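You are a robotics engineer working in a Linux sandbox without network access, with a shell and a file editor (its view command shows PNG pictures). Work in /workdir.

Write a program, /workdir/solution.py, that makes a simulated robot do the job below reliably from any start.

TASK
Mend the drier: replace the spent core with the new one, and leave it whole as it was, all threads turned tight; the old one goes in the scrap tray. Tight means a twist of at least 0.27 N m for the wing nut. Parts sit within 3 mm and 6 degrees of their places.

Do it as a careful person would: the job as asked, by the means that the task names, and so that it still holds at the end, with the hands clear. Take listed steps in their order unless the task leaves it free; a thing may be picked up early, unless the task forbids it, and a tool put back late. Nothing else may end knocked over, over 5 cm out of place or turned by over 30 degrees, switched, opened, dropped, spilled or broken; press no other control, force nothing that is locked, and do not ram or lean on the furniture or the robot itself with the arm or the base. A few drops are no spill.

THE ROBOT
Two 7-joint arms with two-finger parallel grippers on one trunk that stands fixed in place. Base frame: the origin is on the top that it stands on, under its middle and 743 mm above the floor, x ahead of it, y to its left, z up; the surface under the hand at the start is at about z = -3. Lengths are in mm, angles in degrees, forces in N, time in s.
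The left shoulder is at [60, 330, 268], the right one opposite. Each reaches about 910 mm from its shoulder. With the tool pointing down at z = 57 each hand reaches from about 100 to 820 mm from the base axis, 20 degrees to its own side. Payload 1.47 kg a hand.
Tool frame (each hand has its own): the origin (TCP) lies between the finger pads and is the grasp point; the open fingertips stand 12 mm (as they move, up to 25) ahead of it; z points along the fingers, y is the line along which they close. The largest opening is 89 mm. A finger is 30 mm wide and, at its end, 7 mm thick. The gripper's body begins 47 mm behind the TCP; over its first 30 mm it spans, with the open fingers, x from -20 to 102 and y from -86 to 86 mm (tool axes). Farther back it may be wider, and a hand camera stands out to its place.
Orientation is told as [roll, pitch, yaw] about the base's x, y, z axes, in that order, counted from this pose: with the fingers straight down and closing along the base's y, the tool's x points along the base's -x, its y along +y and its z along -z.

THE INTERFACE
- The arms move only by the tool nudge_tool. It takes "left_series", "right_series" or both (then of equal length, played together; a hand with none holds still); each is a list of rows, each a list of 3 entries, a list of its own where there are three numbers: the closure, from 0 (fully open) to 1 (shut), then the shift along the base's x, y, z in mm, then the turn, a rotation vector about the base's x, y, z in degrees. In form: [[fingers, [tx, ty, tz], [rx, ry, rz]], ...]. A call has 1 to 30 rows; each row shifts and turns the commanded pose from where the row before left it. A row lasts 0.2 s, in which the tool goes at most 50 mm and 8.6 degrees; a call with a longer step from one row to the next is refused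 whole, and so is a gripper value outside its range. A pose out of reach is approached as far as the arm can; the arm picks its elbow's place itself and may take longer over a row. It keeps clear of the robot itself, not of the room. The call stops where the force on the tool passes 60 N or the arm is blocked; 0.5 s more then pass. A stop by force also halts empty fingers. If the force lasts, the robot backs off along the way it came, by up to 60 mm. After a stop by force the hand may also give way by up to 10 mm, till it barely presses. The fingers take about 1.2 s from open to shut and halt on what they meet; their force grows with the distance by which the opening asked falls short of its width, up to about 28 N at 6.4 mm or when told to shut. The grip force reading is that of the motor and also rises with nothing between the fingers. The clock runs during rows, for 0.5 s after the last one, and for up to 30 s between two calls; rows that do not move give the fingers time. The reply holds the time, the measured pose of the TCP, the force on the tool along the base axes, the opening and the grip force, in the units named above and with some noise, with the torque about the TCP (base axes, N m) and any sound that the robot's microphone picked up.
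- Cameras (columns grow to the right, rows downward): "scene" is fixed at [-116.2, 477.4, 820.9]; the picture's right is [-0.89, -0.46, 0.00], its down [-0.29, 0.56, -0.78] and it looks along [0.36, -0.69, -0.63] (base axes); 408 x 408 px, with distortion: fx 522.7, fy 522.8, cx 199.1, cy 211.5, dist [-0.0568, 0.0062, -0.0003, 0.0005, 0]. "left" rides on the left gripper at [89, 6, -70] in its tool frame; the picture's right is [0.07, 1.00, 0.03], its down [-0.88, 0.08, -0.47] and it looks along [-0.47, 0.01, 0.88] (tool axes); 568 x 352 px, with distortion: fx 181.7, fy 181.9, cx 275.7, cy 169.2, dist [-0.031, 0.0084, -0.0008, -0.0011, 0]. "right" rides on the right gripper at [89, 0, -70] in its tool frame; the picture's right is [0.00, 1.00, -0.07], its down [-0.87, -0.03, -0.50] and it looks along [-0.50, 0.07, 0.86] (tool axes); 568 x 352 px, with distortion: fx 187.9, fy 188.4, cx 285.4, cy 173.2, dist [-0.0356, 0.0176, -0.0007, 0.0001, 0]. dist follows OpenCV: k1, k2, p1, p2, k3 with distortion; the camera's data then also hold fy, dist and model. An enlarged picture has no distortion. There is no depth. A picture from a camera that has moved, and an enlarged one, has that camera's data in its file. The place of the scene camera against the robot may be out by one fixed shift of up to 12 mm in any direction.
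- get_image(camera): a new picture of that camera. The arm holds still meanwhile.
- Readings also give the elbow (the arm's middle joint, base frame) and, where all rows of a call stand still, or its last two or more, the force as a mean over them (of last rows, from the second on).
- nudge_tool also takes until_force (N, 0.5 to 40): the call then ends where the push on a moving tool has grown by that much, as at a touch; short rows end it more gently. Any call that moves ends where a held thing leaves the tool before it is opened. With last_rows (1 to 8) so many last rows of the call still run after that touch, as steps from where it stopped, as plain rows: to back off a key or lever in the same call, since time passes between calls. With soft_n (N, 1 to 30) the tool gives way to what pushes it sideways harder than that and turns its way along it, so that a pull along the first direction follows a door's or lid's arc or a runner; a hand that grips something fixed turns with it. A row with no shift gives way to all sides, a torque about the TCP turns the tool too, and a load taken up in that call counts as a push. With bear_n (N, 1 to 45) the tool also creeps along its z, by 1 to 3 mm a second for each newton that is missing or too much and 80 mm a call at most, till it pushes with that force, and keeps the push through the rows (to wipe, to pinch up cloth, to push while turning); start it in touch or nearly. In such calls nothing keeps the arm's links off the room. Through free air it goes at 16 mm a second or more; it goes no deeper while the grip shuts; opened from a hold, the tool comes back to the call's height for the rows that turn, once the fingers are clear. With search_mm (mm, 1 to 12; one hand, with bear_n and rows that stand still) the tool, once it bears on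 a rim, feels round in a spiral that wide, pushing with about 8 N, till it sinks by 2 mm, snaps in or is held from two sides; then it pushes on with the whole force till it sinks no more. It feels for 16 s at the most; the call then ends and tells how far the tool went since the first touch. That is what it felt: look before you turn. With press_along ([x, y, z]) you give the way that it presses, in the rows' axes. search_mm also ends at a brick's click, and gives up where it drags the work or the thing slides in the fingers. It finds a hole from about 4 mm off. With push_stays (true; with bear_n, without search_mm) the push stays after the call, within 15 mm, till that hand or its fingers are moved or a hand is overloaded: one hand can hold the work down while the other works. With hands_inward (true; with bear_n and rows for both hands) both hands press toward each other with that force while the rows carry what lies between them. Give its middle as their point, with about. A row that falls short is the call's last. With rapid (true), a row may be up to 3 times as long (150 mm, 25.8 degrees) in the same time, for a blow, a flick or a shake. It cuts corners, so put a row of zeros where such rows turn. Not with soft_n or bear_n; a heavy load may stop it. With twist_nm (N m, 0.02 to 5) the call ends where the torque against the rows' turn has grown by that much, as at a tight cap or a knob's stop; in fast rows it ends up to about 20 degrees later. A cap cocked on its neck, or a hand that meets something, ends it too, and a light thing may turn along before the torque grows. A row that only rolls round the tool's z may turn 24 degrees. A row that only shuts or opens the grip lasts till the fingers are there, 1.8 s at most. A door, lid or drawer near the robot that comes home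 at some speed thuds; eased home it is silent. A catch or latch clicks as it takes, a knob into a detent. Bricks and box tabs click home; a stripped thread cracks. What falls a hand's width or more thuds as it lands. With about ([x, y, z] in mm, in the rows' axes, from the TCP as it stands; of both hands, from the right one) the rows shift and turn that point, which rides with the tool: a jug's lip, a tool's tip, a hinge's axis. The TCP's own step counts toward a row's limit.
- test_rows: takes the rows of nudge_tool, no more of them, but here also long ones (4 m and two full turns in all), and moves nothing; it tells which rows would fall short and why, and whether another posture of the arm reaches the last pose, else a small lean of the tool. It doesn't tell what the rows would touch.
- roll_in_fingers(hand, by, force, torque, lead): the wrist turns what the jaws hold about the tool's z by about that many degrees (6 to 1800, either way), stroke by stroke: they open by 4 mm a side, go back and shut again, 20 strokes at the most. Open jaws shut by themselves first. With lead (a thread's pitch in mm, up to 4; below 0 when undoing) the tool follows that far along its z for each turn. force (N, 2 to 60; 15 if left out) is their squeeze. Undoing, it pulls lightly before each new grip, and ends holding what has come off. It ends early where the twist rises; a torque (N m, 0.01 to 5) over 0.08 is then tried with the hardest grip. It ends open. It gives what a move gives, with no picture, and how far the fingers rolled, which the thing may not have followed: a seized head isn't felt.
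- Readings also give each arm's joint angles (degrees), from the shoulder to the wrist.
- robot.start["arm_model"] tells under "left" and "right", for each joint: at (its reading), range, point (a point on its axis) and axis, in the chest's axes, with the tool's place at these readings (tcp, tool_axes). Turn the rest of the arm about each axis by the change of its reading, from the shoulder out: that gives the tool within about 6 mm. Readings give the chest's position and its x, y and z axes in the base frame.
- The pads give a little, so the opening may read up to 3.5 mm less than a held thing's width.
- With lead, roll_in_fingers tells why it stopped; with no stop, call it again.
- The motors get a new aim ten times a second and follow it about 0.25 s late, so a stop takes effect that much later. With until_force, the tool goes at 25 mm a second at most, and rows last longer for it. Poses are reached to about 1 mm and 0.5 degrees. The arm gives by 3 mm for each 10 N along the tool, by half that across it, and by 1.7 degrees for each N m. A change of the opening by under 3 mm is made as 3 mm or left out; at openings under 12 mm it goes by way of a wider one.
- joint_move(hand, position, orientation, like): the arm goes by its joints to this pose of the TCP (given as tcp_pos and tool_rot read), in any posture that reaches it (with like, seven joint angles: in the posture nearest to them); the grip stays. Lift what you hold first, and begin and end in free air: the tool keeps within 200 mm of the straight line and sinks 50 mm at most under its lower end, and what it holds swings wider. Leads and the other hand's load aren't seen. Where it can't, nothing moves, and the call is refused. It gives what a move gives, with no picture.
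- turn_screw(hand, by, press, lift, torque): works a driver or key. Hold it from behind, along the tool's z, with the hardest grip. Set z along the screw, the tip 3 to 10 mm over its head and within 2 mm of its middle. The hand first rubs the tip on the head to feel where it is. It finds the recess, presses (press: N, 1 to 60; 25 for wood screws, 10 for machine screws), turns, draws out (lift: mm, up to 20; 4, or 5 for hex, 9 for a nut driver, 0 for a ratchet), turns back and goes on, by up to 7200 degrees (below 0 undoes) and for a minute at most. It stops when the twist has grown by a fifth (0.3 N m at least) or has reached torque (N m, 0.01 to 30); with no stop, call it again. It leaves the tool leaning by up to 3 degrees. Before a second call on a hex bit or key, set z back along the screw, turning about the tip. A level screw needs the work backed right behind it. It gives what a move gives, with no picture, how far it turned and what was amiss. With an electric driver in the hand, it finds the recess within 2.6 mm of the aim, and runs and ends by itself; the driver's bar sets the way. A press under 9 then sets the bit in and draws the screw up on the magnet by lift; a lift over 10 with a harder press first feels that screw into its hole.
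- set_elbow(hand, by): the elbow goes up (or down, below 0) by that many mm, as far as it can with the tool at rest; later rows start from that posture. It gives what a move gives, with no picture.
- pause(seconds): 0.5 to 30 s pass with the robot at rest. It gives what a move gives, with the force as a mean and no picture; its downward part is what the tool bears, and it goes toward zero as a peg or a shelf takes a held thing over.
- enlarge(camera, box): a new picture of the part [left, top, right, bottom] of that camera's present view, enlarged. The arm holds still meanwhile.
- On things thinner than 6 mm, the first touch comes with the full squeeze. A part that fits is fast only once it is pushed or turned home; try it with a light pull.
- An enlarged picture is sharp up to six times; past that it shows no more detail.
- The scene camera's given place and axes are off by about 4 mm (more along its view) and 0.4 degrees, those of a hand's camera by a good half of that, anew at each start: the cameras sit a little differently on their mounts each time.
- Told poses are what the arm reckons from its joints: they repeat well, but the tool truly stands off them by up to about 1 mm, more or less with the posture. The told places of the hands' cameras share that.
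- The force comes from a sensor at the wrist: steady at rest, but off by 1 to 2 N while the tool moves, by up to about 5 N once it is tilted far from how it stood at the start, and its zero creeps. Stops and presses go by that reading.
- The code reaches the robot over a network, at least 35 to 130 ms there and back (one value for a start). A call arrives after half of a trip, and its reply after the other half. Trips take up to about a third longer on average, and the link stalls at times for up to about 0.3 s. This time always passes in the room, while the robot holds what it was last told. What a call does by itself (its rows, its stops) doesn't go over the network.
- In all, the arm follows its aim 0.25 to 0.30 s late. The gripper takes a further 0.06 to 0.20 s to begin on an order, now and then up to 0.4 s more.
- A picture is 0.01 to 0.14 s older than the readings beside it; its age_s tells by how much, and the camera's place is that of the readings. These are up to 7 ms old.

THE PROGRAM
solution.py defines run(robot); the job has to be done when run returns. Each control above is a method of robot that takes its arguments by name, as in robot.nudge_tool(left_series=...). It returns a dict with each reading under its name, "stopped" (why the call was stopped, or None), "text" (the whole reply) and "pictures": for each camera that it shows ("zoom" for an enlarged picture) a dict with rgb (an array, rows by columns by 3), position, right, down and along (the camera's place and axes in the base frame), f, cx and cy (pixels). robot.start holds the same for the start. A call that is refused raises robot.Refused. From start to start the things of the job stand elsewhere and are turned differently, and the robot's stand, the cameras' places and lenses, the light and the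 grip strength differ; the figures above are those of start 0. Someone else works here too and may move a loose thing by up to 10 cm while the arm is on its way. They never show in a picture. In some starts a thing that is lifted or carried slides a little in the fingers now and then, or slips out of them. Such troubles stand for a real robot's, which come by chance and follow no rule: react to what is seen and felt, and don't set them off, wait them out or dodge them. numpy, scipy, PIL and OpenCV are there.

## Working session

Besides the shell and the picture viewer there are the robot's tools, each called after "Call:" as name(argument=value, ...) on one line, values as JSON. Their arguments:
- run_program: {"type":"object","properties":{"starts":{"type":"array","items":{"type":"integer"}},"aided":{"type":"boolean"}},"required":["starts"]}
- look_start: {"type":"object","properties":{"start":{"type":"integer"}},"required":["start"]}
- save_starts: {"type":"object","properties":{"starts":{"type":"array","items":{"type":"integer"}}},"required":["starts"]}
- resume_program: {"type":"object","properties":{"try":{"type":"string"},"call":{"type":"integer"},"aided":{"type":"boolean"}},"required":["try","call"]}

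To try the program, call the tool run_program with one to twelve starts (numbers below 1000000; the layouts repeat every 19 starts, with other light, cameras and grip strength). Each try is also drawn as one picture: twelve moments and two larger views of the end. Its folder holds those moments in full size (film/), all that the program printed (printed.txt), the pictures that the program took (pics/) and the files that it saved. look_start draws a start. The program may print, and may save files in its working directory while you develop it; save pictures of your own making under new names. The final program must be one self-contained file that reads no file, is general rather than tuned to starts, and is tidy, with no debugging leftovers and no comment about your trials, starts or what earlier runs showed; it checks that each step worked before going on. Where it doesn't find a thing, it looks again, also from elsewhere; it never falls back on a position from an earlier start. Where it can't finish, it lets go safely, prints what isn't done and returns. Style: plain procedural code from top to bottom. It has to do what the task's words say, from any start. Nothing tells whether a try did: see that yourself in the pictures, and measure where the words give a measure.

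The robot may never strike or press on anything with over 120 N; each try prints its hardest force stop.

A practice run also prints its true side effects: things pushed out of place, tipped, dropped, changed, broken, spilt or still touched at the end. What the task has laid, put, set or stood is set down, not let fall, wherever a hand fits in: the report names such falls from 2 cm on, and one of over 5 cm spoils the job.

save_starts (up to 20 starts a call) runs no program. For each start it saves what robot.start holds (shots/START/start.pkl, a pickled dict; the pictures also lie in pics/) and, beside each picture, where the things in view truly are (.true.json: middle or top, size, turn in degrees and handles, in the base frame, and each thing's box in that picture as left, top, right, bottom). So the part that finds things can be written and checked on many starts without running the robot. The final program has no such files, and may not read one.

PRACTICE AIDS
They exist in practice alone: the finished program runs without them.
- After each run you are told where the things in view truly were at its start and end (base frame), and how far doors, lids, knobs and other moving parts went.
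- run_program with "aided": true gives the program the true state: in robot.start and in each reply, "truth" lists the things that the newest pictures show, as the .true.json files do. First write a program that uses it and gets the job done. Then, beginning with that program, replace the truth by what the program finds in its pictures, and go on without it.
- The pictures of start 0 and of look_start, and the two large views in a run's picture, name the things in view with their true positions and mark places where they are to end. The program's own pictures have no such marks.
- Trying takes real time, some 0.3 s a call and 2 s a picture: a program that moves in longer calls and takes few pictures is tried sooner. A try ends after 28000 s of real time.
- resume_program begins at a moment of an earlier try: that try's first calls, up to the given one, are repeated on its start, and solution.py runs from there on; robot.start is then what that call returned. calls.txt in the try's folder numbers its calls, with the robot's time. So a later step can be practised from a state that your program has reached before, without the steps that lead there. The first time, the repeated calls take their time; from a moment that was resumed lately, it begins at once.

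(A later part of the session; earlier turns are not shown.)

```bash
cd /workdir && wc -l src/*.py && cat src/c_motion.py
```

```text
  325 src/a_shapes.py
  358 src/b_vision.py
  380 src/c_motion.py
  221 src/d_survey.py
  484 src/e_handling.py
 1768 total


# ---------------------------------------------------------------- moving

def note(reading):
    """Take over the left arm's readings; returns why the call was stopped, if it was."""
    turn = Rotation.from_euler("xyz", reading["left_tool_rot"], degrees=True).as_rotvec(degrees=True)
    work.tool = pose(reading["left_tcp_pos"], turn) @ pose(turn=(0, 180, 0))
    work.opening, work.wrist = reading["left_gripper_width"], reading["left_joint angles"][6]
    work.twist, work.reading = reading["left_ft_torque"][2], reading
    if work.held:
        work.held.pose = work.tool @ work.grip
    return reading.get("stopped")


def row(shift=(0, 0, 0), turn=(0, 0, 0)):
    return [work.closure, [float(x) for x in shift], [float(x) for x in turn]]


def play(rows, **options):
    """Play any number of rows; returns why they were stopped, if they were."""
    for first in range(0, len(rows), 30):
        opening, thing = work.opening, work.held
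        stopped = note(work.robot.nudge_tool(left_series=rows[first:first + 30], **options))
        if thing and work.opening < opening - 3:
            note(work.robot.pause(seconds=2))
            if work.opening < 2:
                thing.clues.append(thing.pose)
                thing.pose = None
                let_go()
            raise Mishap(f"the {thing.name} has slipped")
        if stopped:
            return stopped
    return None


def jaw_row(opening):
    work.closure = float(np.clip(1 - opening / WIDEST, 0, 1))
    return row()


def set_jaws(opening):
    if abs(opening - WIDEST * (1 - work.closure)) > 1 or opening > work.opening + 3:
        play([jaw_row(opening)])


def let_go():
    work.held = None
    play([jaw_row(max(work.opening + 12, 26))])


def pointing_down(at, yaw, lean=(0, 0, 0)):
    return pose(at, lean) @ yawed(yaw) @ pose(turn=(0, 180, 0))


def lean_of(tool):
    return unit(np.cross(-UP, tool[:3, 2])) * (180 - tilt_of(tool))


def yaw_of(tool):
    return bearing(-(pose(turn=-lean_of(tool)) @ tool)[:3, 0])


def wrist_at(tool):
    """The last joint's angle at a pose, reckoned from its present one."""
    swing = bearing(tool[:2, 3] - SHOULDER) - bearing(work.tool[:2, 3] - SHOULDER)
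    angle = work.wrist + wrapped(yaw_of(tool) - yaw_of(work.tool) - swing)
    return angle if abs(angle) < 190 else wrapped(angle)


def between(start, end, stride, angle):
    """Poses on the straight way to the end, turning the way round that the wrist allows."""
    shift, lean = end[:3, 3] - start[:3, 3], lean_of(end) - lean_of(start)
    turn = wrist_at(end) - wrist_at(start) + bearing(end[:2, 3] - SHOULDER) - bearing(start[:2, 3] - SHOULDER)
    if abs(wrapped(turn)) < 3:
        turn = wrapped(turn)
    count = int(max(norm(shift) / stride, (abs(turn) + norm(lean)) / angle)) + 1
    return [pointing_down(start[:3, 3] + share * shift, yaw_of(start) + share * turn, lean_of(start) + share * lean)
            for share in np.arange(1, count + 1) / count]


def steps_through(corners, stride, angle):
    steps = [work.tool]
    for corner in corners:
        if not np.allclose(corner, steps[-1], atol=1e-6):
            steps += between(steps[-1], corner, stride, angle)
    return steps


def rows_through(corners, stride=40, angle=8):
    steps = steps_through(corners, stride, angle)
    return [row((step - last)[:3, 3], turn_of(step @ inv(last))) for last, step in zip(steps, steps[1:])] or [row()]


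def past_edge(points):
    """How far the points lie beyond the table's far edge, where other furniture begins."""
    return points[..., :2] @ work.edge[:2] - work.edge[2]


def in_reach(corners):
    """Whether the arm can follow the corners with the hand over its own table."""
    hand = np.vstack(hand_solids(WIDEST))
    if max(past_edge(apply(step, hand)).max() for step in steps_through(corners, 40, 15)[1:] + corners) > -12:
        return False
    try:
        return "every row is in reach" in work.robot.test_rows(left_series=rows_through(corners, 150, 40))["text"]
    except work.robot.Refused:
        return False


def spin_rows(angle, rise=0.0, pace=23):
    """Rows that roll the tool round its own axis, anticlockwise as seen from above."""
    count = int(abs(angle) / pace) + 1
    return [row(UP * rise / count, UP * angle / count)] * count


def feel_to(target, force, stride=5):
    """Go slowly to the target; returns why the hand stopped on the way, if it did."""
    return play(rows_through([target], stride, 2), until_force=force)


def settle_on(target):
    """Take out what is left between the tool and a target close by."""
    for _ in range(3):
        if norm(target[:2, 3] - work.tool[:2, 3]) < 0.5 and norm(turn_of(target @ inv(work.tool))) < 0.4:
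            return
        play(rows_through([target], 10, 4))


# ---------------------------------------------------------------- keeping clear

def cells_of(points):
    return tuple(np.clip((points[:, :2] + [300, 900]) / 2, 0, [649, 899]).round().astype(int).T)


def room_round(*left_out):
    """The known things as a tree of points, and as maps of their heights with a narrow and a wide margin."""
    cloud = np.vstack([apply(sized(thing), thing.shape.cloud) for thing in others(*left_out)])
    heights = np.full((650, 900), work.table, np.float32)
    np.maximum.at(heights, cells_of(cloud), np.maximum(cloud[:, 2], work.table + 1))
    narrow, wide = (cv2.dilate(heights, cv2.getStructuringElement(cv2.MORPH_ELLIPSE, (size, size))) for size in (5, 15))
    return SimpleNamespace(tree=KDTree(cloud, balanced_tree=False), narrow=narrow, wide=wide)


def depth(heights, points):
    """How far the points reach under the map of heights."""
    return (heights[cells_of(points)] - points[:, 2]).max()


def hand_cloud(opening):
    opening = 2 * round(min(opening, WIDEST) / 2)
    if opening not in work.hand_clouds:
        work.hand_clouds[opening] = np.vstack([surface(solid, 7) for solid in hand_solids(opening)])
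    return work.hand_clouds[opening]


def outward(tool):
    return unit(np.r_[tool[:2, 3] - SHOULDER, 0])


def arm_cloud(tool, opening):
    """Points on the hand, and on the end of the forearm, which joins the wrist from the elbow's side."""
    axis, to_elbow = tool[:3, 2], unit(0.6 * UP - outward(tool))
    joint = tool[:3, 3] - WRIST_BACK * axis + WRIST_ASIDE * unit(to_elbow - (to_elbow @ axis) * axis)
    balls = [joint + length * to_elbow + 58 * work.ball for length in (0, 50, 100)]
    return np.vstack([apply(tool, hand_cloud(opening))] + balls)


def hand_level(tool, opening):
    """The highest table over which the hand has room; only its fingertips may touch."""
    cloud = hand_cloud(opening)
    return (apply(tool, cloud)[:, 2] + np.where(cloud[:, 2] > -25, 2.5, -8)).min()


def ceiling(tool):
    """About how high the arm can lift the tool where it is."""
    wrist = apply(tool, -WRIST_BACK * UP)
    spare = 620 ** 2 - (norm(wrist[:2] - SHOULDER) - WRIST_ASIDE) ** 2
    return tool[2, 3] + 268 + np.sign(spare) * np.sqrt(abs(spare)) - wrist[2]


def way_in(room, tool, opening):
    """Poses back along the tool's axis, up to the first one from which the way up is free."""
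    poses = [tool]
    while len(poses) < 16 and depth(room.narrow, apply(poses[-1], hand_cloud(opening))) > 3:
        poses.append(poses[-1] @ pose(-8 * UP))
    return poses


def crowding(room, tool, opening):
    """What it costs to bring the hand to a pose; endless where there is no room."""
    if tool[:3, 2] @ outward(tool) > 0.6 or hand_level(tool, opening) < work.table or tool[2, 3] > ceiling(tool):
        return np.inf
    cost = 0.0
    for step in way_in(room, tool, opening):
        points = arm_cloud(raised(step, 3), opening)
        gaps = room.tree.query(points, distance_upper_bound=30)[0]
        if gaps.min() < 4 or past_edge(points).max() > -18:
            return np.inf
        cost += 4 * sum(np.sqrt((gaps < margin).sum()) for margin in (8, 16, 30))
    return cost


def wrist_cost(tool):
    wrist = wrist_at(tool)
    return np.inf if abs(wrist) > 171 else abs(wrist - work.wrist) / 12 + max(0, abs(wrist) - 140) / 2


def arch(room, start, end):
    """The corners of a taut way over the room: low with a part in the hand, and high without."""
    steps = [start] + between(start, end, 10, 6)
    load = apply(sized(work.held, work.grip), work.held.shape.cloud) if work.held else np.zeros((1, 3))
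    needs = [step[2, 3] + 18 + depth(room.wide, np.vstack([arm_cloud(step, work.opening), apply(step, load)]))
             for step in steps]
    levels = np.maximum(maximum_filter1d(needs, 3), [step[2, 3] for step in steps])
    if not work.held:
        wish = max(*needs, end[2, 3], work.table + 190 * (norm((end - start)[:2, 3]) > 120))
        levels = np.maximum(levels, np.linspace(min(wish, ceiling(start)), min(wish, ceiling(end)), len(steps)))
    bends = [0]
    while bends[-1] < len(steps) - 1:
        ahead = np.arange(len(steps) - 1, bends[-1], -1)
        bends.append(ahead[((levels[ahead] - levels[bends[-1]] - 2) / (ahead - bends[-1])).argmax()])
    return [raised(steps[bend], levels[bend] - steps[bend][2, 3]) for bend in bends]


def route(target):
    """The corners of the way to a target: out, across and in. A part may go round a rod rather than over it."""
    room = room_round(work.held)
    start, end = (way_in(room, tool, work.opening)[-1] for tool in (work.tool, target))
    ways = [arch(room, start, end)]
    for side in (-1, 1) if work.held else ():
        steps = between(start, end, 10, 6)
        gate = steps[len(steps) // 2]
        gate[:3, 3] = *apply(seat(), np.array([0, 100 * side, 0]))[:2], min(start[2, 3], end[2, 3])
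        ways.append(arch(room, start, gate) + arch(room, gate, end))
    paths = [np.array(way)[:, :3, 3] for way in ways]
    costs = [path[:, 2].max() + 0.3 * norm(np.diff(path[:, :2], axis=0), axis=1).sum() for path in paths]
    return [start, *ways[np.argmin(costs)], end, target]


def follow(corners):
    stopped = play(rows_through(corners, 22 if work.held else 42))
    if stopped:
        raise Mishap("the hand was " + stopped)


def travel(target):
    """Go to the target over whatever is in the way, with a look before a long way down."""
    corners = route(target)
    if corners[-3][2, 3] - 40 > target[2, 3] and target[2, 3] < work.table + 180:
        follow(corners[:-2])
        watch_for_moved_things()
        corners = corners[-2:]
    follow(corners)
    if norm(target[:3, 3] - work.tool[:3, 3]) > 12:
        raise Mishap("the hand has fallen short of its target")


def best_in_reach(options, corners_of):
    """Of (cost, ...) options, the cheapest one whose corners the arm can follow."""
    for option in sorted(options, key=lambda option: option[0])[:150]:
        if option[0] < np.inf and in_reach(corners_of(option)):
            return option
    return None


def straighten_arm():
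    """In free air, take out the sideways lean that the elbow gathers over many moves."""
    joints = work.reading["left_joint angles"]
    if abs(joints[2]) > 20 and abs(work.wrist) < 142:
        upright = [-float(bearing(outward(work.tool))), joints[1], 0, joints[3], 0, joints[5], joints[6]]
        with suppress(work.robot.Refused):
            note(work.robot.joint_move(hand="left", position=work.reading["left_tcp_pos"],
                                       orientation=work.reading["left_tool_rot"], like=upright))


def withdraw():
    """Take the hand high up over the table and set it upright."""
    tools = [pointing_down(at, yaw) for at in STATIONS for yaw in range(0, 360, 30)]
    best = best_in_reach([(norm(tool[:3, 3] - work.tool[:3, 3]) + wrist_cost(tool), tool) for tool in tools],
                         lambda option: route(option[1]))
    travel(best[1] if best else raised(work.tool, 150))


def ease_arm():
    """Leave a leaning or stretched posture, from which few ways lead on."""
    if norm(lean_of(work.tool)) > 10 or ceiling(work.tool) < work.table + 300:
        withdraw()


def park_right_arm():
    """Take the right arm up and out to its side."""
    rise = max(0.0, 470 - work.robot.start["right_tcp_pos"][2])
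    note(work.robot.nudge_tool(right_series=[[0, [0, 0, rise / 8], [0, 0, 0]]] * 8))
    for place in [440, -715, 440], [400, -660, 470], [420, -560, 470]:
        with suppress(work.robot.Refused):
            if not note(work.robot.joint_move(hand="right", position=place, orientation=[0, 0, -45],
                                              like=[120, -10, -165, 85, -3, 85, -90])):
                return
    raise Trouble("the right arm cannot make room")


# ---------------------------------------------------------------- looking

def wide_view():
    return make_view(work.robot.get_image(camera="left")["pictures"]["left"], work.opening)


def close_view(point, radius):
    """An enlarged picture of a ball round the point."""
    spot = apply(inv(work.tool @ work.told_mount), point)
    size = work.lens.size
    half = size * np.clip(radius * work.lens.focal[0] * norm(spot) / spot[2] ** 2 / size[1], 1 / 11, 1 / 2)
    centre = np.clip(project(work.lens, spot), half, size - half)
    corners = [int(x) for x in np.r_[centre - half, centre + half]]
    return make_view(work.robot.enlarge(camera="left", box=corners)["pictures"]["zoom"], work.opening, work.gain)


def view_of(thing, slack=15):
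    return close_view(middle(thing), max(0.85 * thing.shape.radius * thing.size[0], 28) + slack)


def look_round(at, take=lambda: [wide_view()]):
    """Views from one place in four directions."""
    side = 1 if work.wrist > 0 else -1
    first = pointing_down(at, 135 * side - wrist_at(pointing_down(at, 0)))
    if not in_reach(route(first) + [first @ yawed(270 * side)]):
        return []
    travel(first)
    set_jaws(WIDEST)
    views = take()
    for _ in range(3):
        play(spin_rows(-90 * side))
        views += take()
    straighten_arm()
    return views


def share_in_sight(tool, thing):
    """How much of a thing the other things leave in sight from that pose of the tool."""
    probes = apply(sized(thing), thing.shape.cloud[::len(thing.shape.cloud) // 30])
    return in_sight(SimpleNamespace(tool=tool, lens=work.lens), probes, others(thing)).mean()


def views_from_above(thing, slack=15, least=0.0):
    """Two close views of a thing from sides that lie well apart, with the hand at least that high."""
    room, centre, views, options = room_round(), middle(thing), [], []
    least = max(least, highest(thing) + 65, work.table + 115)
    lean = np.interp(norm(centre[:2] - SHOULDER), (110, 240, 600, 750), (-30, 0, 0, 30))
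    for yaw, height, back in product(range(0, 360, 30), (0, 65, 155), (-70, 0, 80)):
        tool = pointing_down(centre, yaw, lean * np.cross(outward(pose(centre)), UP))
        tool = tool @ pose((back, 0, centre[2] - least - height))
        sight = share_in_sight(tool, thing)
        if sight > 0.3:
            options.append((crowding(room, tool, WIDEST) + height / 4 + abs(back) / 2 - 150 * sight, tool, yaw))
    for _ in range(2):
        best = best_in_reach([(cost + wrist_cost(tool), tool, yaw) for cost, tool, yaw in options],
                             lambda option: route(option[1]))
        if best:
            travel(best[1])
            set_jaws(WIDEST)
            views.append(view_of(thing, slack))
            ease_arm()
            straighten_arm()
            options = [option for option in options if abs(wrapped(option[2] - best[2])) > 75]
    return views


def watch_for_moved_things():
    """See that nobody has moved one of the tall things on the table round the hand."""
    near = [thing for thing in (work.tray, work.fresh, work.shell)
            if not thing.in_doubt and thing.pose[2, 3] < work.table + 8 and norm((thing.pose - work.tool)[:2, 3]) < 300]
    views = [wide_view()] if near else []
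    for thing in near:
        before, starts = thing.pose, spun(thing, thing.pose)
        (there, _), (anywhere, at) = search(thing, views, starts, 8)[0], search(thing, views, starts, 110)[0]
        if (anywhere > 1.6 * there and identify(thing, views, [at], 4)
                and norm((thing.pose - before)[:2, 3]) > 12 and share_in_sight(work.tool, thing) > 0.5):
            raise Mishap(f"the {thing.name} has been moved")
        thing.pose = before
```

```bash
cd /workdir && cat src/d_survey.py
```

```text
# ---------------------------------------------------------------- finding the things

def set_up(robot):
    work.robot, work.held, work.closure, work.things, work.hand_clouds = robot, None, 0.0, [], {}
    note(robot.start)
    picture = robot.start["pictures"]["left"]
    work.lens, work.told_mount = lens_of(picture), inv(work.tool) @ camera_pose(picture)
    work.mount, work.gain, work.table, work.edge = work.told_mount, 1, -5.0, np.array([1, 0, 560])
    work.finger, work.ball = finger_shape(), unit(surface(box([-1, 1], [-1, 1], [-1, 1]), 0.3))
    work.base = make_thing("drier's base", base_shape(), GREEN)
    work.tray = make_thing("scrap tray", tray_shape(), RED)
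    work.leaflet = make_thing("leaflet", leaflet_shape(), period=360)
    work.shell = make_thing("shell", shell_shape(), GREEN, [(90, roll) for roll in (-20, -10, 0, 10, 20)])
    work.plate = make_thing("spring plate", plate_shape(), STEEL, [(27, 0), (118, 0), (180, 0)], 1)
    core, nut = core_shape(), nut_shape()
    work.spent = make_thing("spent core", core, BROWN, [(90, 0)], 1)
    work.fresh = make_thing("new core", core, CREAM, [(90, 0)], 1)
    work.nuts = [make_thing("wing nut", nut, BRASS, [(113, 0), (90, -18), (90, 18), (180, 0)]) for _ in range(2)]
    work.trunk = make_thing("robot", trunk_shape())
    work.trunk.pose = pose()
    describe_holds()


def seat(height=0.0, side=0):
    """A pose on the drier's axis, or on that of one of its rods."""
    return work.base.pose @ pose(work.base.size * (side * ROD_SPREAD, 0, height))


def find_on_table(thing, views, sizes, stretches, count, floor=0.0):
    """Search the whole table for an upright thing of uncertain size; returns the share of its edges that fit."""
    spots, tries, results = table_grid((-220, 821), (-570, 471), floor), [], [(0, 0, None, thing.size)]
    for size in sizes:
        thing.size = np.ones(3) * size
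        tries += [(score, at, thing.size) for score, at in sweep(thing, views, [(0, 0)], spots, count)]
    for _, thing.pose, thing.size in best_first(tries)[:5]:
        share = fit_with_size(thing, views, stretches)
        results.append((share * likeness(thing, views, thing.pose)[0], share, thing.pose, thing.size))
    _, share, thing.pose, thing.size = best_first(results)[0]
    return share


def measure_drier():
    """From all round the drier, fit its place and size together with the camera's seat on the hand."""
    shell, base = work.shell, work.base
    base.pose, base.size = shell.pose, shell.size
    centre = seat(110)[:3, 3]
    views = look_round(centre + 100 * UP, lambda: [wide_view(), close_view(centre, 85)])
    if not views:
        raise Trouble("the drier is out of reach")
    set_jaws(26)
    views.append(close_view(apply(work.tool, 12 * UP), 26))
    start, size = shell.pose, shell.size

    def place(numbers):
        work.mount = work.told_mount @ pose(numbers[:3], numbers[3:6])
        shell.size = base.size = size + numbers[6] / 100
        shell.pose = start @ pose(numbers[7:10], UP * numbers[10])
        base.pose = shell.pose @ pose((*numbers[11:13], 0), UP * numbers[13])

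    pairs = [(view, thing) for view in views for thing in [shell, base] + view.fingers]
    spreads = [3, 3, 3, 0.3, 0.3, 0.3, 5, 10, 10, 10, 5, 0.1, 0.1, 0.05]
    if adjust(pairs, place, spreads, (14, 12, 10, 8, 8, 6, 5, 4, 3, 2.5, 2)) < 0.55:
        raise Trouble("the drier does not look as it should")
    work.table = seat(-SEAT_HEIGHT)[2, 3]
    for part in [work.plate, work.spent, work.fresh] + work.nuts:
        part.size = shell.size
    work.spent.pose, work.plate.pose = seat(), seat(CORE_LENGTH - PEG_LENGTH)
    for nut, side in zip(work.nuts, (-1, 1)):
        nut.pose, nut.side, nut.snug, nut.tight = seat(FLANGE_TOP, side), side, False, False
        identify(nut, views[1::2], spun(nut, nut.pose), 2, (0, 3, 6, 9))
    return views[:-1:2]


def grey_of(views):
    """The table's colour, which is the commonest tint in the upper half of the views."""
    pixels = np.vstack([view.image[:len(view.image) // 2:3, ::3].reshape(-1, 3) for view in views]) + 1
    for spread in (0.12, 0.06, 0.04):
        tints = pixels / pixels.mean(1, keepdims=True)
        offsets = norm(tints - np.median(tints, axis=0), axis=1)
        pixels = pixels[offsets <= max(spread, np.median(offsets))]
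    return pixels.mean(0, dtype=float).astype(np.float32)


def measure_far_edge(views):
    """Find the line ahead of the robot at which the table's grey ends."""
    places, lines = table_grid((400, 900), (-300, 500), step=10), []
    grey = votes_at(places, views, [colour_map(view, GREY) - 0.6 for view in views], others())
    for angle, offset in product(np.radians(range(-12, 13)), range(500, 860, 5)):
        line = np.array([np.cos(angle), np.sin(angle), offset])
        short = offset - places[:, :2] @ line[:2]
        lines.append((grey @ (np.sign(short) * np.exp(-abs(short) / 80)), line))
    work.edge = best_first(lines)[0][1]


def survey():
    """Look round from one station after another till drier, tray and new core are found."""
    views = []
    for station in STATIONS:
        more = look_round(station)
        if not more:
            continue
        if not views:
            # Enlarged pictures have a colour cast of their own.
            work.grey, work.gain = grey_of(more), grey_of(more[-1:]) / grey_of([close_view(work.tool[:3, 3], np.inf)])
        views += more
        if work.base.pose is None:
            if find_on_table(work.shell, views, (0.9, 0.98), [[1, 1, 1]], 4, 0.94 * SEAT_HEIGHT) < 0.45:
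                work.shell.pose = None
                continue
            views += measure_drier()
        for thing, sizes, stretches, count, least in (
                (work.leaflet, (0.94, 0.98, 1.02, 1.06), [[1, 1, 1]], 16, 0.4),
                (work.tray, [(0.92, 0.92, 1), (0.92, 1.04, 1), (1.04, 1.04, 1)], np.eye(3), 3, 0.5),
                (work.fresh, [work.base.size], [[0, 0, 0]], 250, 0.6)):
            if find_on_table(thing, views, sizes, stretches, count) < least:
                thing.pose = None
        if work.tray.pose is not None and work.fresh.pose is not None:
            return measure_far_edge(views)
    missing = [thing.name for thing in (work.base, work.tray, work.fresh) if thing.pose is None]
    raise Trouble("cannot find the " + " nor the ".join(missing))


def still_there(thing):
    """With one picture, confirm and refine the place of a part whose height is known."""
    before, view = thing.pose, view_of(thing)
    thing.pose = search(thing, [view], [before], 4)[0][1]
    share = fit(thing, [view], (5, 5, 0.05, 0.03, 0.03, 5))
    there = share * likeness(thing, [view], thing.pose)[0] > SURE
    thing.pose = nearest_twin(thing, thing.pose, before) if there else before
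    return there


def confirm(thing):
    """Look at a thing closely where it should be; returns whether it stands or lies there."""
    thing.pose = raised(thing.pose, max(0, work.table - lowest(thing)))
    views, expected = views_from_above(thing), spun(thing, thing.pose)
    fallen = rest_poses(thing, thing.rests, middle(thing), lowest(thing))
    thing.in_doubt = not (identify(thing, views, expected, 10, (-4, 0, 4)) > 2 * SURE
                          or identify(thing, views, expected + fallen, 24, (-5, 0, 5)))
    thing.shade = np.nan if thing.in_doubt else shade_of(thing, views)
    return not thing.in_doubt


def supports(thing):
    """Spots that a part may have come to rest on: the table and the top faces of the other things."""
    table = table_grid((-40, 850), (-480, 480))
    spots = [table[past_edge(table) < -35]]
    for other in others(thing, work.leaflet, work.trunk):
        cloud = apply(sized(other), other.shape.cloud)
        spots.append(cloud[(outside(cloud - UP, [other]) < -0.3) & (outside(cloud + 3 * UP, [other]) > 1)])
    return np.vstack(spots)


def hunt(thing, station):
    """Search for a lost thing from high above one place; returns whether it was found."""
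    views = look_round(station, lambda: [close_view(np.r_[station[:2], work.table], 190)])
    if not views:
        return False
    for view, clutter in product(views, (work.leaflet, work.trunk)):
        if clutter.pose is not None:
            mask_out(view, sized(clutter), clutter.shape.solids, 4)
    swept = sweep(thing, views, thing.rests, supports(thing), 25)
    traces = [spun(thing, raised(at, work.table - lowest(thing, at))) for at in thing.clues]
    guesses = best_first(swept + [search(thing, views, starts, 15, range(0, 190, 10))[0] for starts in traces])
    doubtful = []
    for _, thing.pose in guesses[:1] + swept[:1] + guesses[1:]:
        new = all(norm(middle(thing) - middle(thing, at)) > 25 for at, _ in doubtful)
        views = views_from_above(thing, 25, HIGH) if len(doubtful) < 5 and new and plausible(thing) else []
        if views:
            doubtful.append((thing.pose, views))
            starts = rest_poses(thing, thing.rests, middle(thing), lowest(thing))
            if identify(thing, views, starts, 8 + thing.shape.radius / 3, (-8, 0, 8)) and confirm(thing):
                return True
    for thing.pose, views in doubtful:
        starts = any_poses(thing, middle(thing))
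        if identify(thing, views, starts, 8 + thing.shape.radius / 2.5, (-16, -8, 0, 8, 16, 24)) and confirm(thing):
            return True
    return False


def to_be_seen(thing):
    """Whether a thing's place is in doubt, and it is not hidden under the shell or the spring plate."""
    covered = thing.pose is not None and thing is not work.tray and any(
        lid.pose is not None and norm((middle(lid) - middle(thing))[:2]) < 20 and highest(lid) > highest(thing)
        for lid in (work.shell, work.plate))
    return thing.in_doubt and not covered


def find(things):
    """Look for those things that are lost, first round the places where they were last, then all over the table."""
    for station, thing in product([None] + STATIONS, things):
        if to_be_seen(thing):
            before, thing.pose = thing.pose, None
            if before is not None:
                thing.clues = [before]
            near = np.clip(np.mean([clue[:2, 3] for clue in thing.clues], axis=0), (170, -160), (450, 160))
            if not hunt(thing, station or (*near, HIGH)):
                thing.pose = before
    for thing in filter(to_be_seen, things):
        raise Trouble("cannot find the " + thing.name)


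def take_stock():
    """Look at each thing whose place is in doubt, the tall shell first; then search for those that are not there."""
    ease_arm()
    for things in [work.shell], [work.tray, work.fresh, work.spent, work.plate] + work.nuts:
        for thing in things:
            if thing.pose is not None and to_be_seen(thing):
                confirm(thing)
        find(things)
    # The cores have the same shape; the darker one is the spent one.
    if work.spent.shade > 1.15 * work.fresh.shade:
        work.spent.pose, work.fresh.pose = work.fresh.pose, work.spent.pose
        raise Mishap("one core was taken for the other")


def doubt_all():
    for thing in work.things:
        thing.in_doubt = True
```

```bash
cd /workdir && sed -n 1,330p src/e_handling.py
```

```text
# ---------------------------------------------------------------- taking a part up

def describe_holds():
    """How each part is gripped.

    Standing, it is taken from above: by that width, at those yaws, with the fingertips at that height.
    Lying, it is pinched by its girth, at the height of its waist.
    """
    round_about = range(0, 360, 10)
    work.shell.hold = SimpleNamespace(width=23.6, yaws=(90, 270), tips=FLANGE_TOP + 3.5, girth=71, waist=70)
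    work.plate.hold = SimpleNamespace(width=28, yaws=round_about, tips=16.5, girth=51.4, waist=11)
    work.spent.hold = work.fresh.hold = SimpleNamespace(width=53.2, yaws=round_about, tips=57, girth=53.2, waist=50)
    for nut in work.nuts:
        nut.hold = SimpleNamespace(width=5.4, yaws=(0, 180), tips=15.6, girth=42, waist=18)


def tip_reach(opening):
    return 11.3 + finger_advance(opening)


def grasp_on(thing, yaw, lean=0):
    """The tool's pose in the frame of a part that it holds from above."""
    size = thing.size[0]
    tips = pointing_down(UP * (thing.hold.tips * size + 16 * abs(np.sin(np.radians(lean)))), yaw)
    return tips @ pose(turn=(0, lean, 0)) @ pose(-UP * tip_reach(thing.hold.width * size))


def pinch_on(thing, yaw, lean, aside, cant):
    """The tool's pose and the width for jaws that pinch a part however it lies, that far aside of its waist."""
    tool = pointing_down(apply(sized(thing), UP * thing.hold.waist), yaw)
    tool = tool @ pose(turn=(cant, 0, 0)) @ pose(turn=(0, lean, 0)) @ pose((aside, 0, 0))
    x, y, z = apply(inv(tool) @ sized(thing), thing.shape.cloud).T
    across, well_inside = y[(abs(x) < 17) & (z < 14)], y[(abs(x) < 11) & (abs(z) < 12)]
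    if not len(well_inside) or not 3 < np.ptp(across) < min(np.ptp(well_inside) + 3, WIDEST - 8):
        return None, 0
    width = np.ptp(across)
    tool = tool @ pose((0, across.min() + width / 2, 14 - tip_reach(width)))
    tips = min(apply(tool @ finger, work.finger.corners)[:, 2].min() for finger in finger_poses(width))
    return raised(tool, max(0, max(lowest(thing), work.table) + 0.8 - tips)), width


def righted(thing, grip, width):
    """The most upright attitude in which a part that is held so can be let go on the table, or just over it."""
    hinge = unit(np.cross(UP, grip[2, :3]))
    standing = [(tilt, 0) for tilt in range(0, 21, 4)] + [(0, 6)]
    for tilt, gap in standing + sorted((tilt, 12) for tilt, _ in thing.rests[1:]):
        attitude = pose(turn=tilt * hinge)
        if hand_level(attitude @ inv(grip), width) + gap > lowest(thing, attitude):
            return attitude
    return thing.pose


def pinches(thing, leans=range(-40, 61, 5), asides=(0, -10, 10), cants=(0,)):
    """Ways to pinch a part, first those that let it be set down most upright."""
    ways, lying = [], 20 < tilt_of(thing.pose) < 160
    along = bearing(thing.pose[:3, 2 if lying else 1])
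    turns = range(0, 360, 180 if lying and thing.shape.radius > 45 else 30)
    for turn, lean, aside, cant in product(turns, leans, asides, cants):
        tool, width = pinch_on(thing, along + turn, lean, aside, cant)
        if width:
            left_tilt = tilt_of(righted(thing, inv(tool) @ thing.pose, width))
            askew = turn % 180 > 0 and (lying or thing.period > 1)
            cost = abs(lean) + 4 * left_tilt + 600 * askew + 30 * abs(aside) + 5 * abs(cant)
            ways.append((cost, tool, width, min(width + (10 if aside or cant else 18), WIDEST)))
    return sorted(ways, key=lambda way: way[0])


def grasps(thing):
    """Lists of ways to take a part, each way as (cost, the tool's pose, width, opening).

    It is taken from above if it stands, else by its waist, and in a tight spot by whatever the fingers can get at.
    """
    if tilt_of(thing.pose) < 35:
        width = thing.hold.width * thing.size[0]
        yield [(4 * abs(lean), thing.pose @ grasp_on(thing, yaw, lean), width, width + 18)
               for lean, yaw in product((0, -12, 12, -24, 24), thing.hold.yaws)]
    yield pinches(thing)
    yield pinches(thing, range(-40, 61, 10), np.linspace(-1, 1, 13) * thing.shape.radius, (0, -15, 15, -25, 25))


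def holding(width):
    return max(2.0, width - 4.5) < work.opening < width + 3


def take_hold(thing):
    work.held, work.grip = thing, inv(work.tool) @ thing.pose
    work.grip[1, 3] -= middle(thing, work.grip)[1]
    thing.clues, thing.tried_grasps, thing.in_doubt, thing.set_down = [thing.pose], [], True, False


def best_grasp(thing, ways, goal):
    """The best of the ways that is in reach, with the hand's path to it; if possible it suits the goal too."""
    room, whole_room, options = room_round(thing), room_round(), []
    for cost, tool, width, opening in ways:
        if sum(option[0] < cost for option in options) >= 30:
            break
        cost += wrist_cost(tool) + crowding(room, tool, opening)
        for tried in thing.tried_grasps:
            cost += 900 * np.exp(-norm((tool - tried)[:3, 3]) / 15 - norm(turn_of(tool @ inv(tried))) / 20)
        if cost < np.inf and outside(apply(tool, hand_cloud(opening)), [thing]).min() > 1:
            if goal is not None:
                there = goal @ inv(thing.pose) @ tool
                cost += min(wrist_cost(there) + crowding(room, there, opening), 250)
            entry = way_in(whole_room, tool, opening)[-1]
            hover = raised(entry, highest(thing) + 25 - apply(entry, hand_cloud(opening))[:, 2].min())
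            options.append((cost, [hover, raised(hover, -15), entry, tool], width, opening))
    return best_in_reach(options, lambda option: route(option[1][0]) + option[1])


def pick(thing, goal=None):
    """Take a part where it was last seen."""
    before, best = thing.pose, next(filter(None, (best_grasp(thing, ways, goal) for ways in grasps(thing))), None)
    if not best:
        # A part at the table's far edge can only be had with the hand partly past it.
        work.edge[2] += 30 * (past_edge(middle(thing)) > -115)
        raise Mishap("the hand cannot get at the " + thing.name)
    _, way, width, opening = best
    travel(way[0])
    watch_for_moved_things()
    set_jaws(opening)
    # A part may show badly from here: once it has been confirmed in the same place again, it is taken all the same.
    if not still_there(thing) and norm(middle(thing) - thing.unseen_at) > 5:
        thing.unseen_at = middle(thing)
        raise Mishap(f"the {thing.name} is not where it was")
    way = [thing.pose @ inv(before) @ corner for corner in way]
    settle_on(way[1])
    thing.tried_grasps.append(way[3])
    if (feel_to(way[2], 7) or feel_to(way[3], 7)) and norm((way[3] - work.tool)[:3, 3]) > 4:
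        raise Mishap(f"something is in the way of the {thing.name}")
    play([jaw_row(0)])
    if not max(2, 0.3 * width) < work.opening < width + 5:
        let_go()
        raise Mishap(f"the fingers have missed the {thing.name}")
    take_hold(thing)


def held_from_above(thing):
    return holding(thing.hold.width * thing.size[0]) and tilt_of(work.grip) > (152 if thing.period == 1 else 174)


# ---------------------------------------------------------------- setting a part down

def look_in_hand():
    """Measure how the part sits in the fingers, also if it has slid or swung; returns whether it is seen there."""
    thing, view = work.held, view_of(work.held, 8)
    pads, hangs = view.tool @ pose(UP * (tip_reach(work.opening) - 8)), held_from_above(thing)
    slides = np.vstack([np.outer(range(-2, 32), way) for way in (-UP, view.tool[:3, 2])])
    tries, results = [], []
    for swing in range(-30, 31, 3):
        start = pads @ pose(turn=(0, swing, 0)) @ inv(pads) @ view.tool @ work.grip
        scores = likeness(thing, [view], start, slides)
        tries.append((scores.max() + (swing == 0), pose(slides[scores.argmax()]) @ start))
    # Most likely it sits as it was gripped, and it slides more readily than it swings.
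    starts = [view.tool @ work.grip] + [start for _, start in best_first(tries)[:3]]
    for thing.pose, odds in zip(starts, (2 if hangs else 1.1, 1.1, 1, 1)):
        share = fit(thing, [view], (2, 0.3, 3, 0.5, 1 if hangs and odds > 1 else 3, 0.5), axes=view.tool)
        results.append((odds * share * (0.05 + likeness(thing, [view], thing.pose)[0]), share, thing.pose))
    _, share, at = best_first(results)[0]
    if share > 0.35:
        work.grip = inv(view.tool) @ at
    thing.pose = work.tool @ work.grip
    return share > 0.35


def lower_onto(thing, goals, stops, exact):
    """Lower the held part onto the best of the (cost, pose) goals, checking it at these heights above."""
    room, options = room_round(thing), []
    for cost, goal in goals:
        tool = goal @ inv(work.grip)
        tool = raised(tool, np.clip(work.table + 0.1 - hand_level(tool, work.opening + 14), 0, 14))
        options.append((cost + crowding(room, tool, work.opening + 14) + wrist_cost(tool), goal, tool))
    best = best_in_reach(options, lambda option: route(raised(option[2], stops[0]))
                         + [option[2], option[2] @ pose(-80 * UP)])
    if not best:
        raise Mishap("there is no room to set down the " + thing.name)
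    goal, force = best[1], 14 if thing is work.shell else 5
    thing.clues.append(goal)
    travel(raised(best[2], stops[0]))
    if not exact:
        watch_for_moved_things()
    for height, lower in zip(stops, stops[1:] + [-8 if exact else -14]):
        if not look_in_hand() and exact:
            raise Mishap(f"the {thing.name} sits badly in the fingers")
        if exact:
            settle_on(raised(goal, height) @ inv(work.grip))
        if feel_to(raised(work.tool, goal[2, 3] + lower - thing.pose[2, 3]), force, 5 if lower > 0 else 2):
            break
    if exact and thing.pose[2, 3] - goal[2, 3] > 3.5:
        play([row()] * 3, bear_n=force, search_mm=4)
    if thing.pose[2, 3] - goal[2, 3] > (3.5 if exact else 22):
        raise Mishap(f"the {thing.name} does not go into its place")
    work.grip = inv(work.tool) @ raised(thing.pose, goal[2, 3] - thing.pose[2, 3])
    thing.pose, thing.set_down = goal, True


def turned_ways(thing, goals, cost=0.0):
    """The goals, each with its cost and a further one for turning the part that far."""
    return [(cost + norm(turn_of(goal @ inv(thing.pose))) / 10, goal) for goal in goals]


def set_aside(thing):
    """Set the held part on bare table near by, as upright as the hold allows."""
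    room, attitude = room_round(thing), righted(thing, work.grip, work.opening)
    need = norm(apply(attitude, thing.shape.corners - thing.shape.centre)[:, :2] - attitude[:2, 3], axis=1).max()
    bare = (room.narrow <= np.float32(work.table)).astype(np.uint8)
    places = table_grid((130, 500), (-260, 300), step=15)
    space = 2 * cv2.distanceTransform(bare, cv2.DIST_L2, 5)[cells_of(places)] - need
    costs = np.where(space > 14, np.maximum(0, 55 - space), np.inf)
    costs += norm(places[:, :2] - middle(thing)[:2], axis=1) / 4
    costs += np.maximum(0, abs(norm(places[:, :2] - SHOULDER, axis=1) - 410) - 125)
    costs += np.maximum(0, 250 - norm(places[:, :2] - SHOULDER * [1, -1], axis=1))
    goals = []
    for _ in range(16):
        cost, place = costs.min(), places[costs.argmin()]
        ways = [resting(thing, yawed(yaw) @ attitude, place, work.table) for yaw in range(0, 360, 20)]
        goals += turned_ways(thing, ways, cost)
        costs[norm(places - place, axis=1) < 50] = np.inf
    if tilt_of(attitude) > 35:
        # It will have to be pinched once more, and the hand needs room for that.
        laid = SimpleNamespace(**{**vars(thing), "pose": goals[0][1]})
        for _, tool, _, opening in pinches(laid)[:1]:
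            pinch = inv(laid.pose) @ tool
            goals = [(cost + min(crowding(room, goal @ pinch, opening), 400), goal) for cost, goal in goals]
    lower_onto(thing, goals, [22], False)
    let_go()


def move_aside(thing):
    pick(thing)
    set_aside(thing)


def scrap(core):
    pick(core)
    if not held_from_above(core):
        return set_aside(core)
    goals = []
    for spot in box([0, -22, 22], [0, -22, 22], [0]):
        floor = pose(np.r_[apply(work.tray.pose, spot)[:2], work.table + 4])
        goals += turned_ways(core, [floor @ yawed(yaw) for yaw in range(0, 360, 20)], norm(spot))
    lower_onto(core, goals, [45], False)
    let_go()


def home_of(part):
    """Where a part of the drier belongs."""
    if part is work.plate:
        return raised(pose((work.fresh.pose - seat())[:3, 3]) @ seat(), (CORE_LENGTH - PEG_LENGTH) * part.size[0])
    return seat()


def fit_in(part):
    """Put a part in its place on the drier; plate and shell go back the way round that they were, if they can."""
    home = home_of(part)
    pick(part, None if part is work.fresh else home)
    if not held_from_above(part):
        return set_aside(part)
    turned = [home @ yawed(yaw) for yaw in range(0, 360, 15)]
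    if part is work.fresh:
        lower_onto(part, turned_ways(part, turned), [30], True)
    elif part is work.plate:
        lower_onto(part, [(0, home)] + turned_ways(part, turned, 100), [20], True)
    else:
        lower_onto(part, [(0, home), (1000, home @ yawed(180))], [132, 28], True)
    let_go()


# ---------------------------------------------------------------- the wing nuts

def over_nut(nut, yaw):
    return pointing_down(nut.pose[:3, 3] + grasp_on(nut, 0)[:3, 3], yaw)


def plan_strokes(nut):
    """The freest sweep of the hand round a nut, as the yaw at its clockwise end and its angle."""
    room, options = room_round(nut), []
    costs = {yaw: crowding(room, over_nut(nut, yaw), PAST_WINGS) for yaw in range(0, 360, 15)}
    for yaw, stroke in product(costs, (180, 90)):
        wrist = wrist_at(over_nut(nut, yaw))
        if -155 < wrist < 160 - stroke:
            cost = 15 * np.mean([costs[(yaw + turn) % 360] for turn in range(-15, stroke + 16, 15)])
            options.append((cost + abs(wrist + stroke / 2) - 20 * stroke, yaw, stroke))
    best = best_in_reach(options, lambda option: route(over_nut(nut, option[1] - 12))
                         + [over_nut(nut, option[1] + option[2] + 12)])
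    if not best:
        raise Trouble("there is no room to turn a wing nut")
    return best[1:]


def straddle(nut):
    """Bring the open fingers down beside the wings; returns the angle of a stroke and how far into it the hand is."""
    yaw = bearing(nut.pose[:3, 0])
    nut.pose = pose(np.r_[(nut.pose[:2, 3] + seat(0, nut.side)[:2, 3]) / 2, nut.pose[2, 3]], UP * yaw)
    start, stroke = plan_strokes(nut)
    into = (yaw - 2 * nut.snug - start) % stroke
    tool = over_nut(nut, start + into)
    set_jaws(PAST_WINGS)
    travel(raised(tool, 16))
    settle_on(raised(tool, 16))
    if feel_to(tool, 7):
        raise Mishap("something is in the way of a wing nut")
    nut.in_doubt = True
    return stroke, into


def regrip(nut, turn):
    """Open past the wings, turn the hand back and take the wings again, by their faces or by their tips."""
    if turn:
        play([jaw_row(PAST_WINGS)])
        play(spin_rows(turn))
        error = over_nut(nut, 0)[:3, 3] - work.tool[:3, 3]
        if abs(error).max() > 0.8:
            play([row(error)])
    play([jaw_row(0)])
    if not (holding(nut.hold.width * nut.size[0]) or holding(nut.hold.girth * nut.size[0])):
        let_go()
        raise Mishap("the fingers have missed a wing nut")


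def take_nut_off(nut):
    """Turn a nut up its rod till it follows a light pull, and set it aside."""
    lead, top = PITCH * nut.size[0] / 360, seat(ROD_TOP)[2, 3]
    nut.snug = nut.tight = False
    stroke, into = straddle(nut)
    angle, back = stroke - into, 0
    for _ in range(int(((top - nut.pose[2, 3]) / lead + 1440) / stroke)):
        regrip(nut, back)
        rise = np.clip(top - 0.5 - nut.pose[2, 3], 0, angle * lead)
```

```bash
cd /workdir && sed -n 331,800p src/e_handling.py
```

```text
        if play(spin_rows(angle, rise)):
            break
        nut.pose, angle, back = raised(nut.pose, rise) @ yawed(angle), stroke, -stroke
        if nut.pose[2, 3] > top - 1.2:
            take_hold(nut)
            if not feel_to(raised(work.tool, 9), 4.5):
                return set_aside(nut)
            work.held, nut.pose = None, nut.clues[0]
    let_go()
    raise Mishap("a wing nut does not come off")


def put_nut_on(nut):
    """Set a nut on the tip of its rod and give it most of a turn."""
    pick(nut)
    if not held_from_above(nut):
        return set_aside(nut)
    goals = [seat(ROD_TOP - 1.5, nut.side) @ yawed(yaw) for yaw in range(0, 360, 10)]
    lower_onto(nut, [(-wrist_at(goal @ inv(work.grip)), goal) for goal in goals], [12], True)
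    for angle in range(int(work.wrist) + 160, 30, -30):
        shares = np.linspace(0, 1, 13)[1:]
        corners = [raised(nut.pose, -share * angle / 330) @ yawed(-share * angle) @ inv(work.grip) for share in shares]
        if in_reach(corners):
            play(rows_through(corners), twist_nm=0.15)
            break
    let_go()


def turn_tight(last):
    """Turn on in small steps, to that angle of the wrist at most; returns whether the twist stays high enough."""
    twists = [0.0, work.twist]
    while min(twists[-2:]) < TIGHT and twists[-1] < TIGHT + 0.12:
        if work.wrist <= last:
            return False
        play([row(turn=-UP * np.clip(9 * (TIGHT + 0.1 - max(twists[-2:])), 1, 3))])
        twists.append(work.twist)
    return True


def tighten_nut(nut):
    """Run a nut down its rod till it is snug, then turn it tight."""
    lead, seated = PITCH * nut.size[0] / 360, seat(FLANGE_TOP)[2, 3]
    stroke, into = straddle(nut)
    last = work.wrist - into
    for count in range(int(((nut.pose[2, 3] - seated) / lead + 1440) / stroke)):
        regrip(nut, stroke if count else 0)
        gap, wrist = nut.pose[2, 3] - seated, work.wrist
        sink = np.clip(min(gap, (wrist - last) * lead), 0, None)
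        if wrist > last and (gap > 2 or not nut.snug):
            nut.snug = bool(play(spin_rows(last - wrist, -sink, 23 if gap > 1.8 else 6.1), twist_nm=0.12))
        nut.tight = nut.snug and turn_tight(last)
        nut.pose = raised(nut.pose, -sink) @ yawed(work.wrist - wrist)
        if nut.tight:
            return let_go()
    let_go()
    raise Mishap("a wing nut does not get tight")


# ---------------------------------------------------------------- the job

def stands_at(thing, goal, slack=2.8):
    return norm(thing.pose[:3, 3] - goal[:3, 3]) < slack and tilt_of(thing.pose) < 5


def threaded(nut):
    offset = nut.pose[:3, 3] - seat(FLANGE_TOP, nut.side)[:3, 3]
    return norm(offset[:2]) < 2.5 and -3 < offset[2] < 13 and tilt_of(nut.pose) < 10


def in_tray(part):
    return abs(apply(inv(sized(work.tray)), middle(part))[:2]).max() < 66 and middle(part)[2] < work.table + 52


def stands_aside(part):
    """Whether a part stands upright on the table, off the drier and the tray."""
    return tilt_of(part.pose) < 15 and part.pose[2, 3] < work.table + 10 and not in_tray(part)


def steps_left():
    """What is still to do as the things lie now, in its order; each step is (words, action, part)."""
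    stack = [work.fresh, work.plate, work.shell]
    while stack and stack[0].set_down and stands_at(stack[0], home_of(stack[0])):
        stack.pop(0)
    steps = []
    for nut in work.nuts:
        jammed = nut.tight and not stands_at(nut, seat(FLANGE_TOP, nut.side))
        if threaded(nut) and (stack or jammed):
            steps.append(("take a wing nut off", take_nut_off, nut))
        elif stack and not stands_aside(nut):
            steps.append(("set a wing nut aside", move_aside, nut))
    steps += [(f"set the {part.name} aside", move_aside, part) for part in stack[:0:-1] if not stands_aside(part)]
    if not in_tray(work.spent):
        steps.append(("put the spent core in the scrap tray", scrap, work.spent))
    steps += [(f"put the {part.name} in its place", fit_in, part) for part in stack]
    for nut in work.nuts:
        if stack or not threaded(nut):
            steps.append(("put a wing nut on", put_nut_on, nut))
        if stack or not nut.tight:
            steps.append(("tighten a wing nut", tighten_nut, nut))
    return steps


def work_through():
    """Do one step after another, and see after each how the things lie."""
    mishaps = 0
    for _ in range(50):
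        try:
            if work.held:
                set_aside(work.held)
            take_stock()
            steps = steps_left()
            work.to_do = [words for words, _, _ in steps]
            if not steps:
                return
            _, action, part = steps[0]
            action(part)
        except (Mishap, work.robot.Refused) as reason:
            print(f"Mishap: {reason}.")
            doubt_all()
            mishaps += 1
            if mishaps > 14:
                break
    raise Trouble("the job does not get on")


def clear_hand():
    """Set down whatever is held, open the hand and take it up."""
    with suppress(Mishap, work.robot.Refused):
        if work.held:
            set_aside(work.held)
    try:
        if work.held:
            feel_to(raised(work.tool, work.table - lowest(work.held) - 10), 14 if work.held is work.shell else 5, 2)
        let_go()
        withdraw()
    except (Mishap, work.robot.Refused) as reason:
        print(f"The hand may not be clear: {reason}.")


def run(robot):
    set_up(robot)
    work.to_do = ["the whole job"]
    try:
        park_right_arm()
        survey()
        work_through()
        # The second nut draws the shell down further, so the first one is tried again, and all is looked at once more.
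        work.nuts[0].tight = False
        doubt_all()
        work_through()
        print("The drier is mended.")
    except (Trouble, Mishap, robot.Refused) as reason:
        print(f"Stopped: {reason}. Not done: {'; '.join(work.to_do)}.")
    clear_hand()
```

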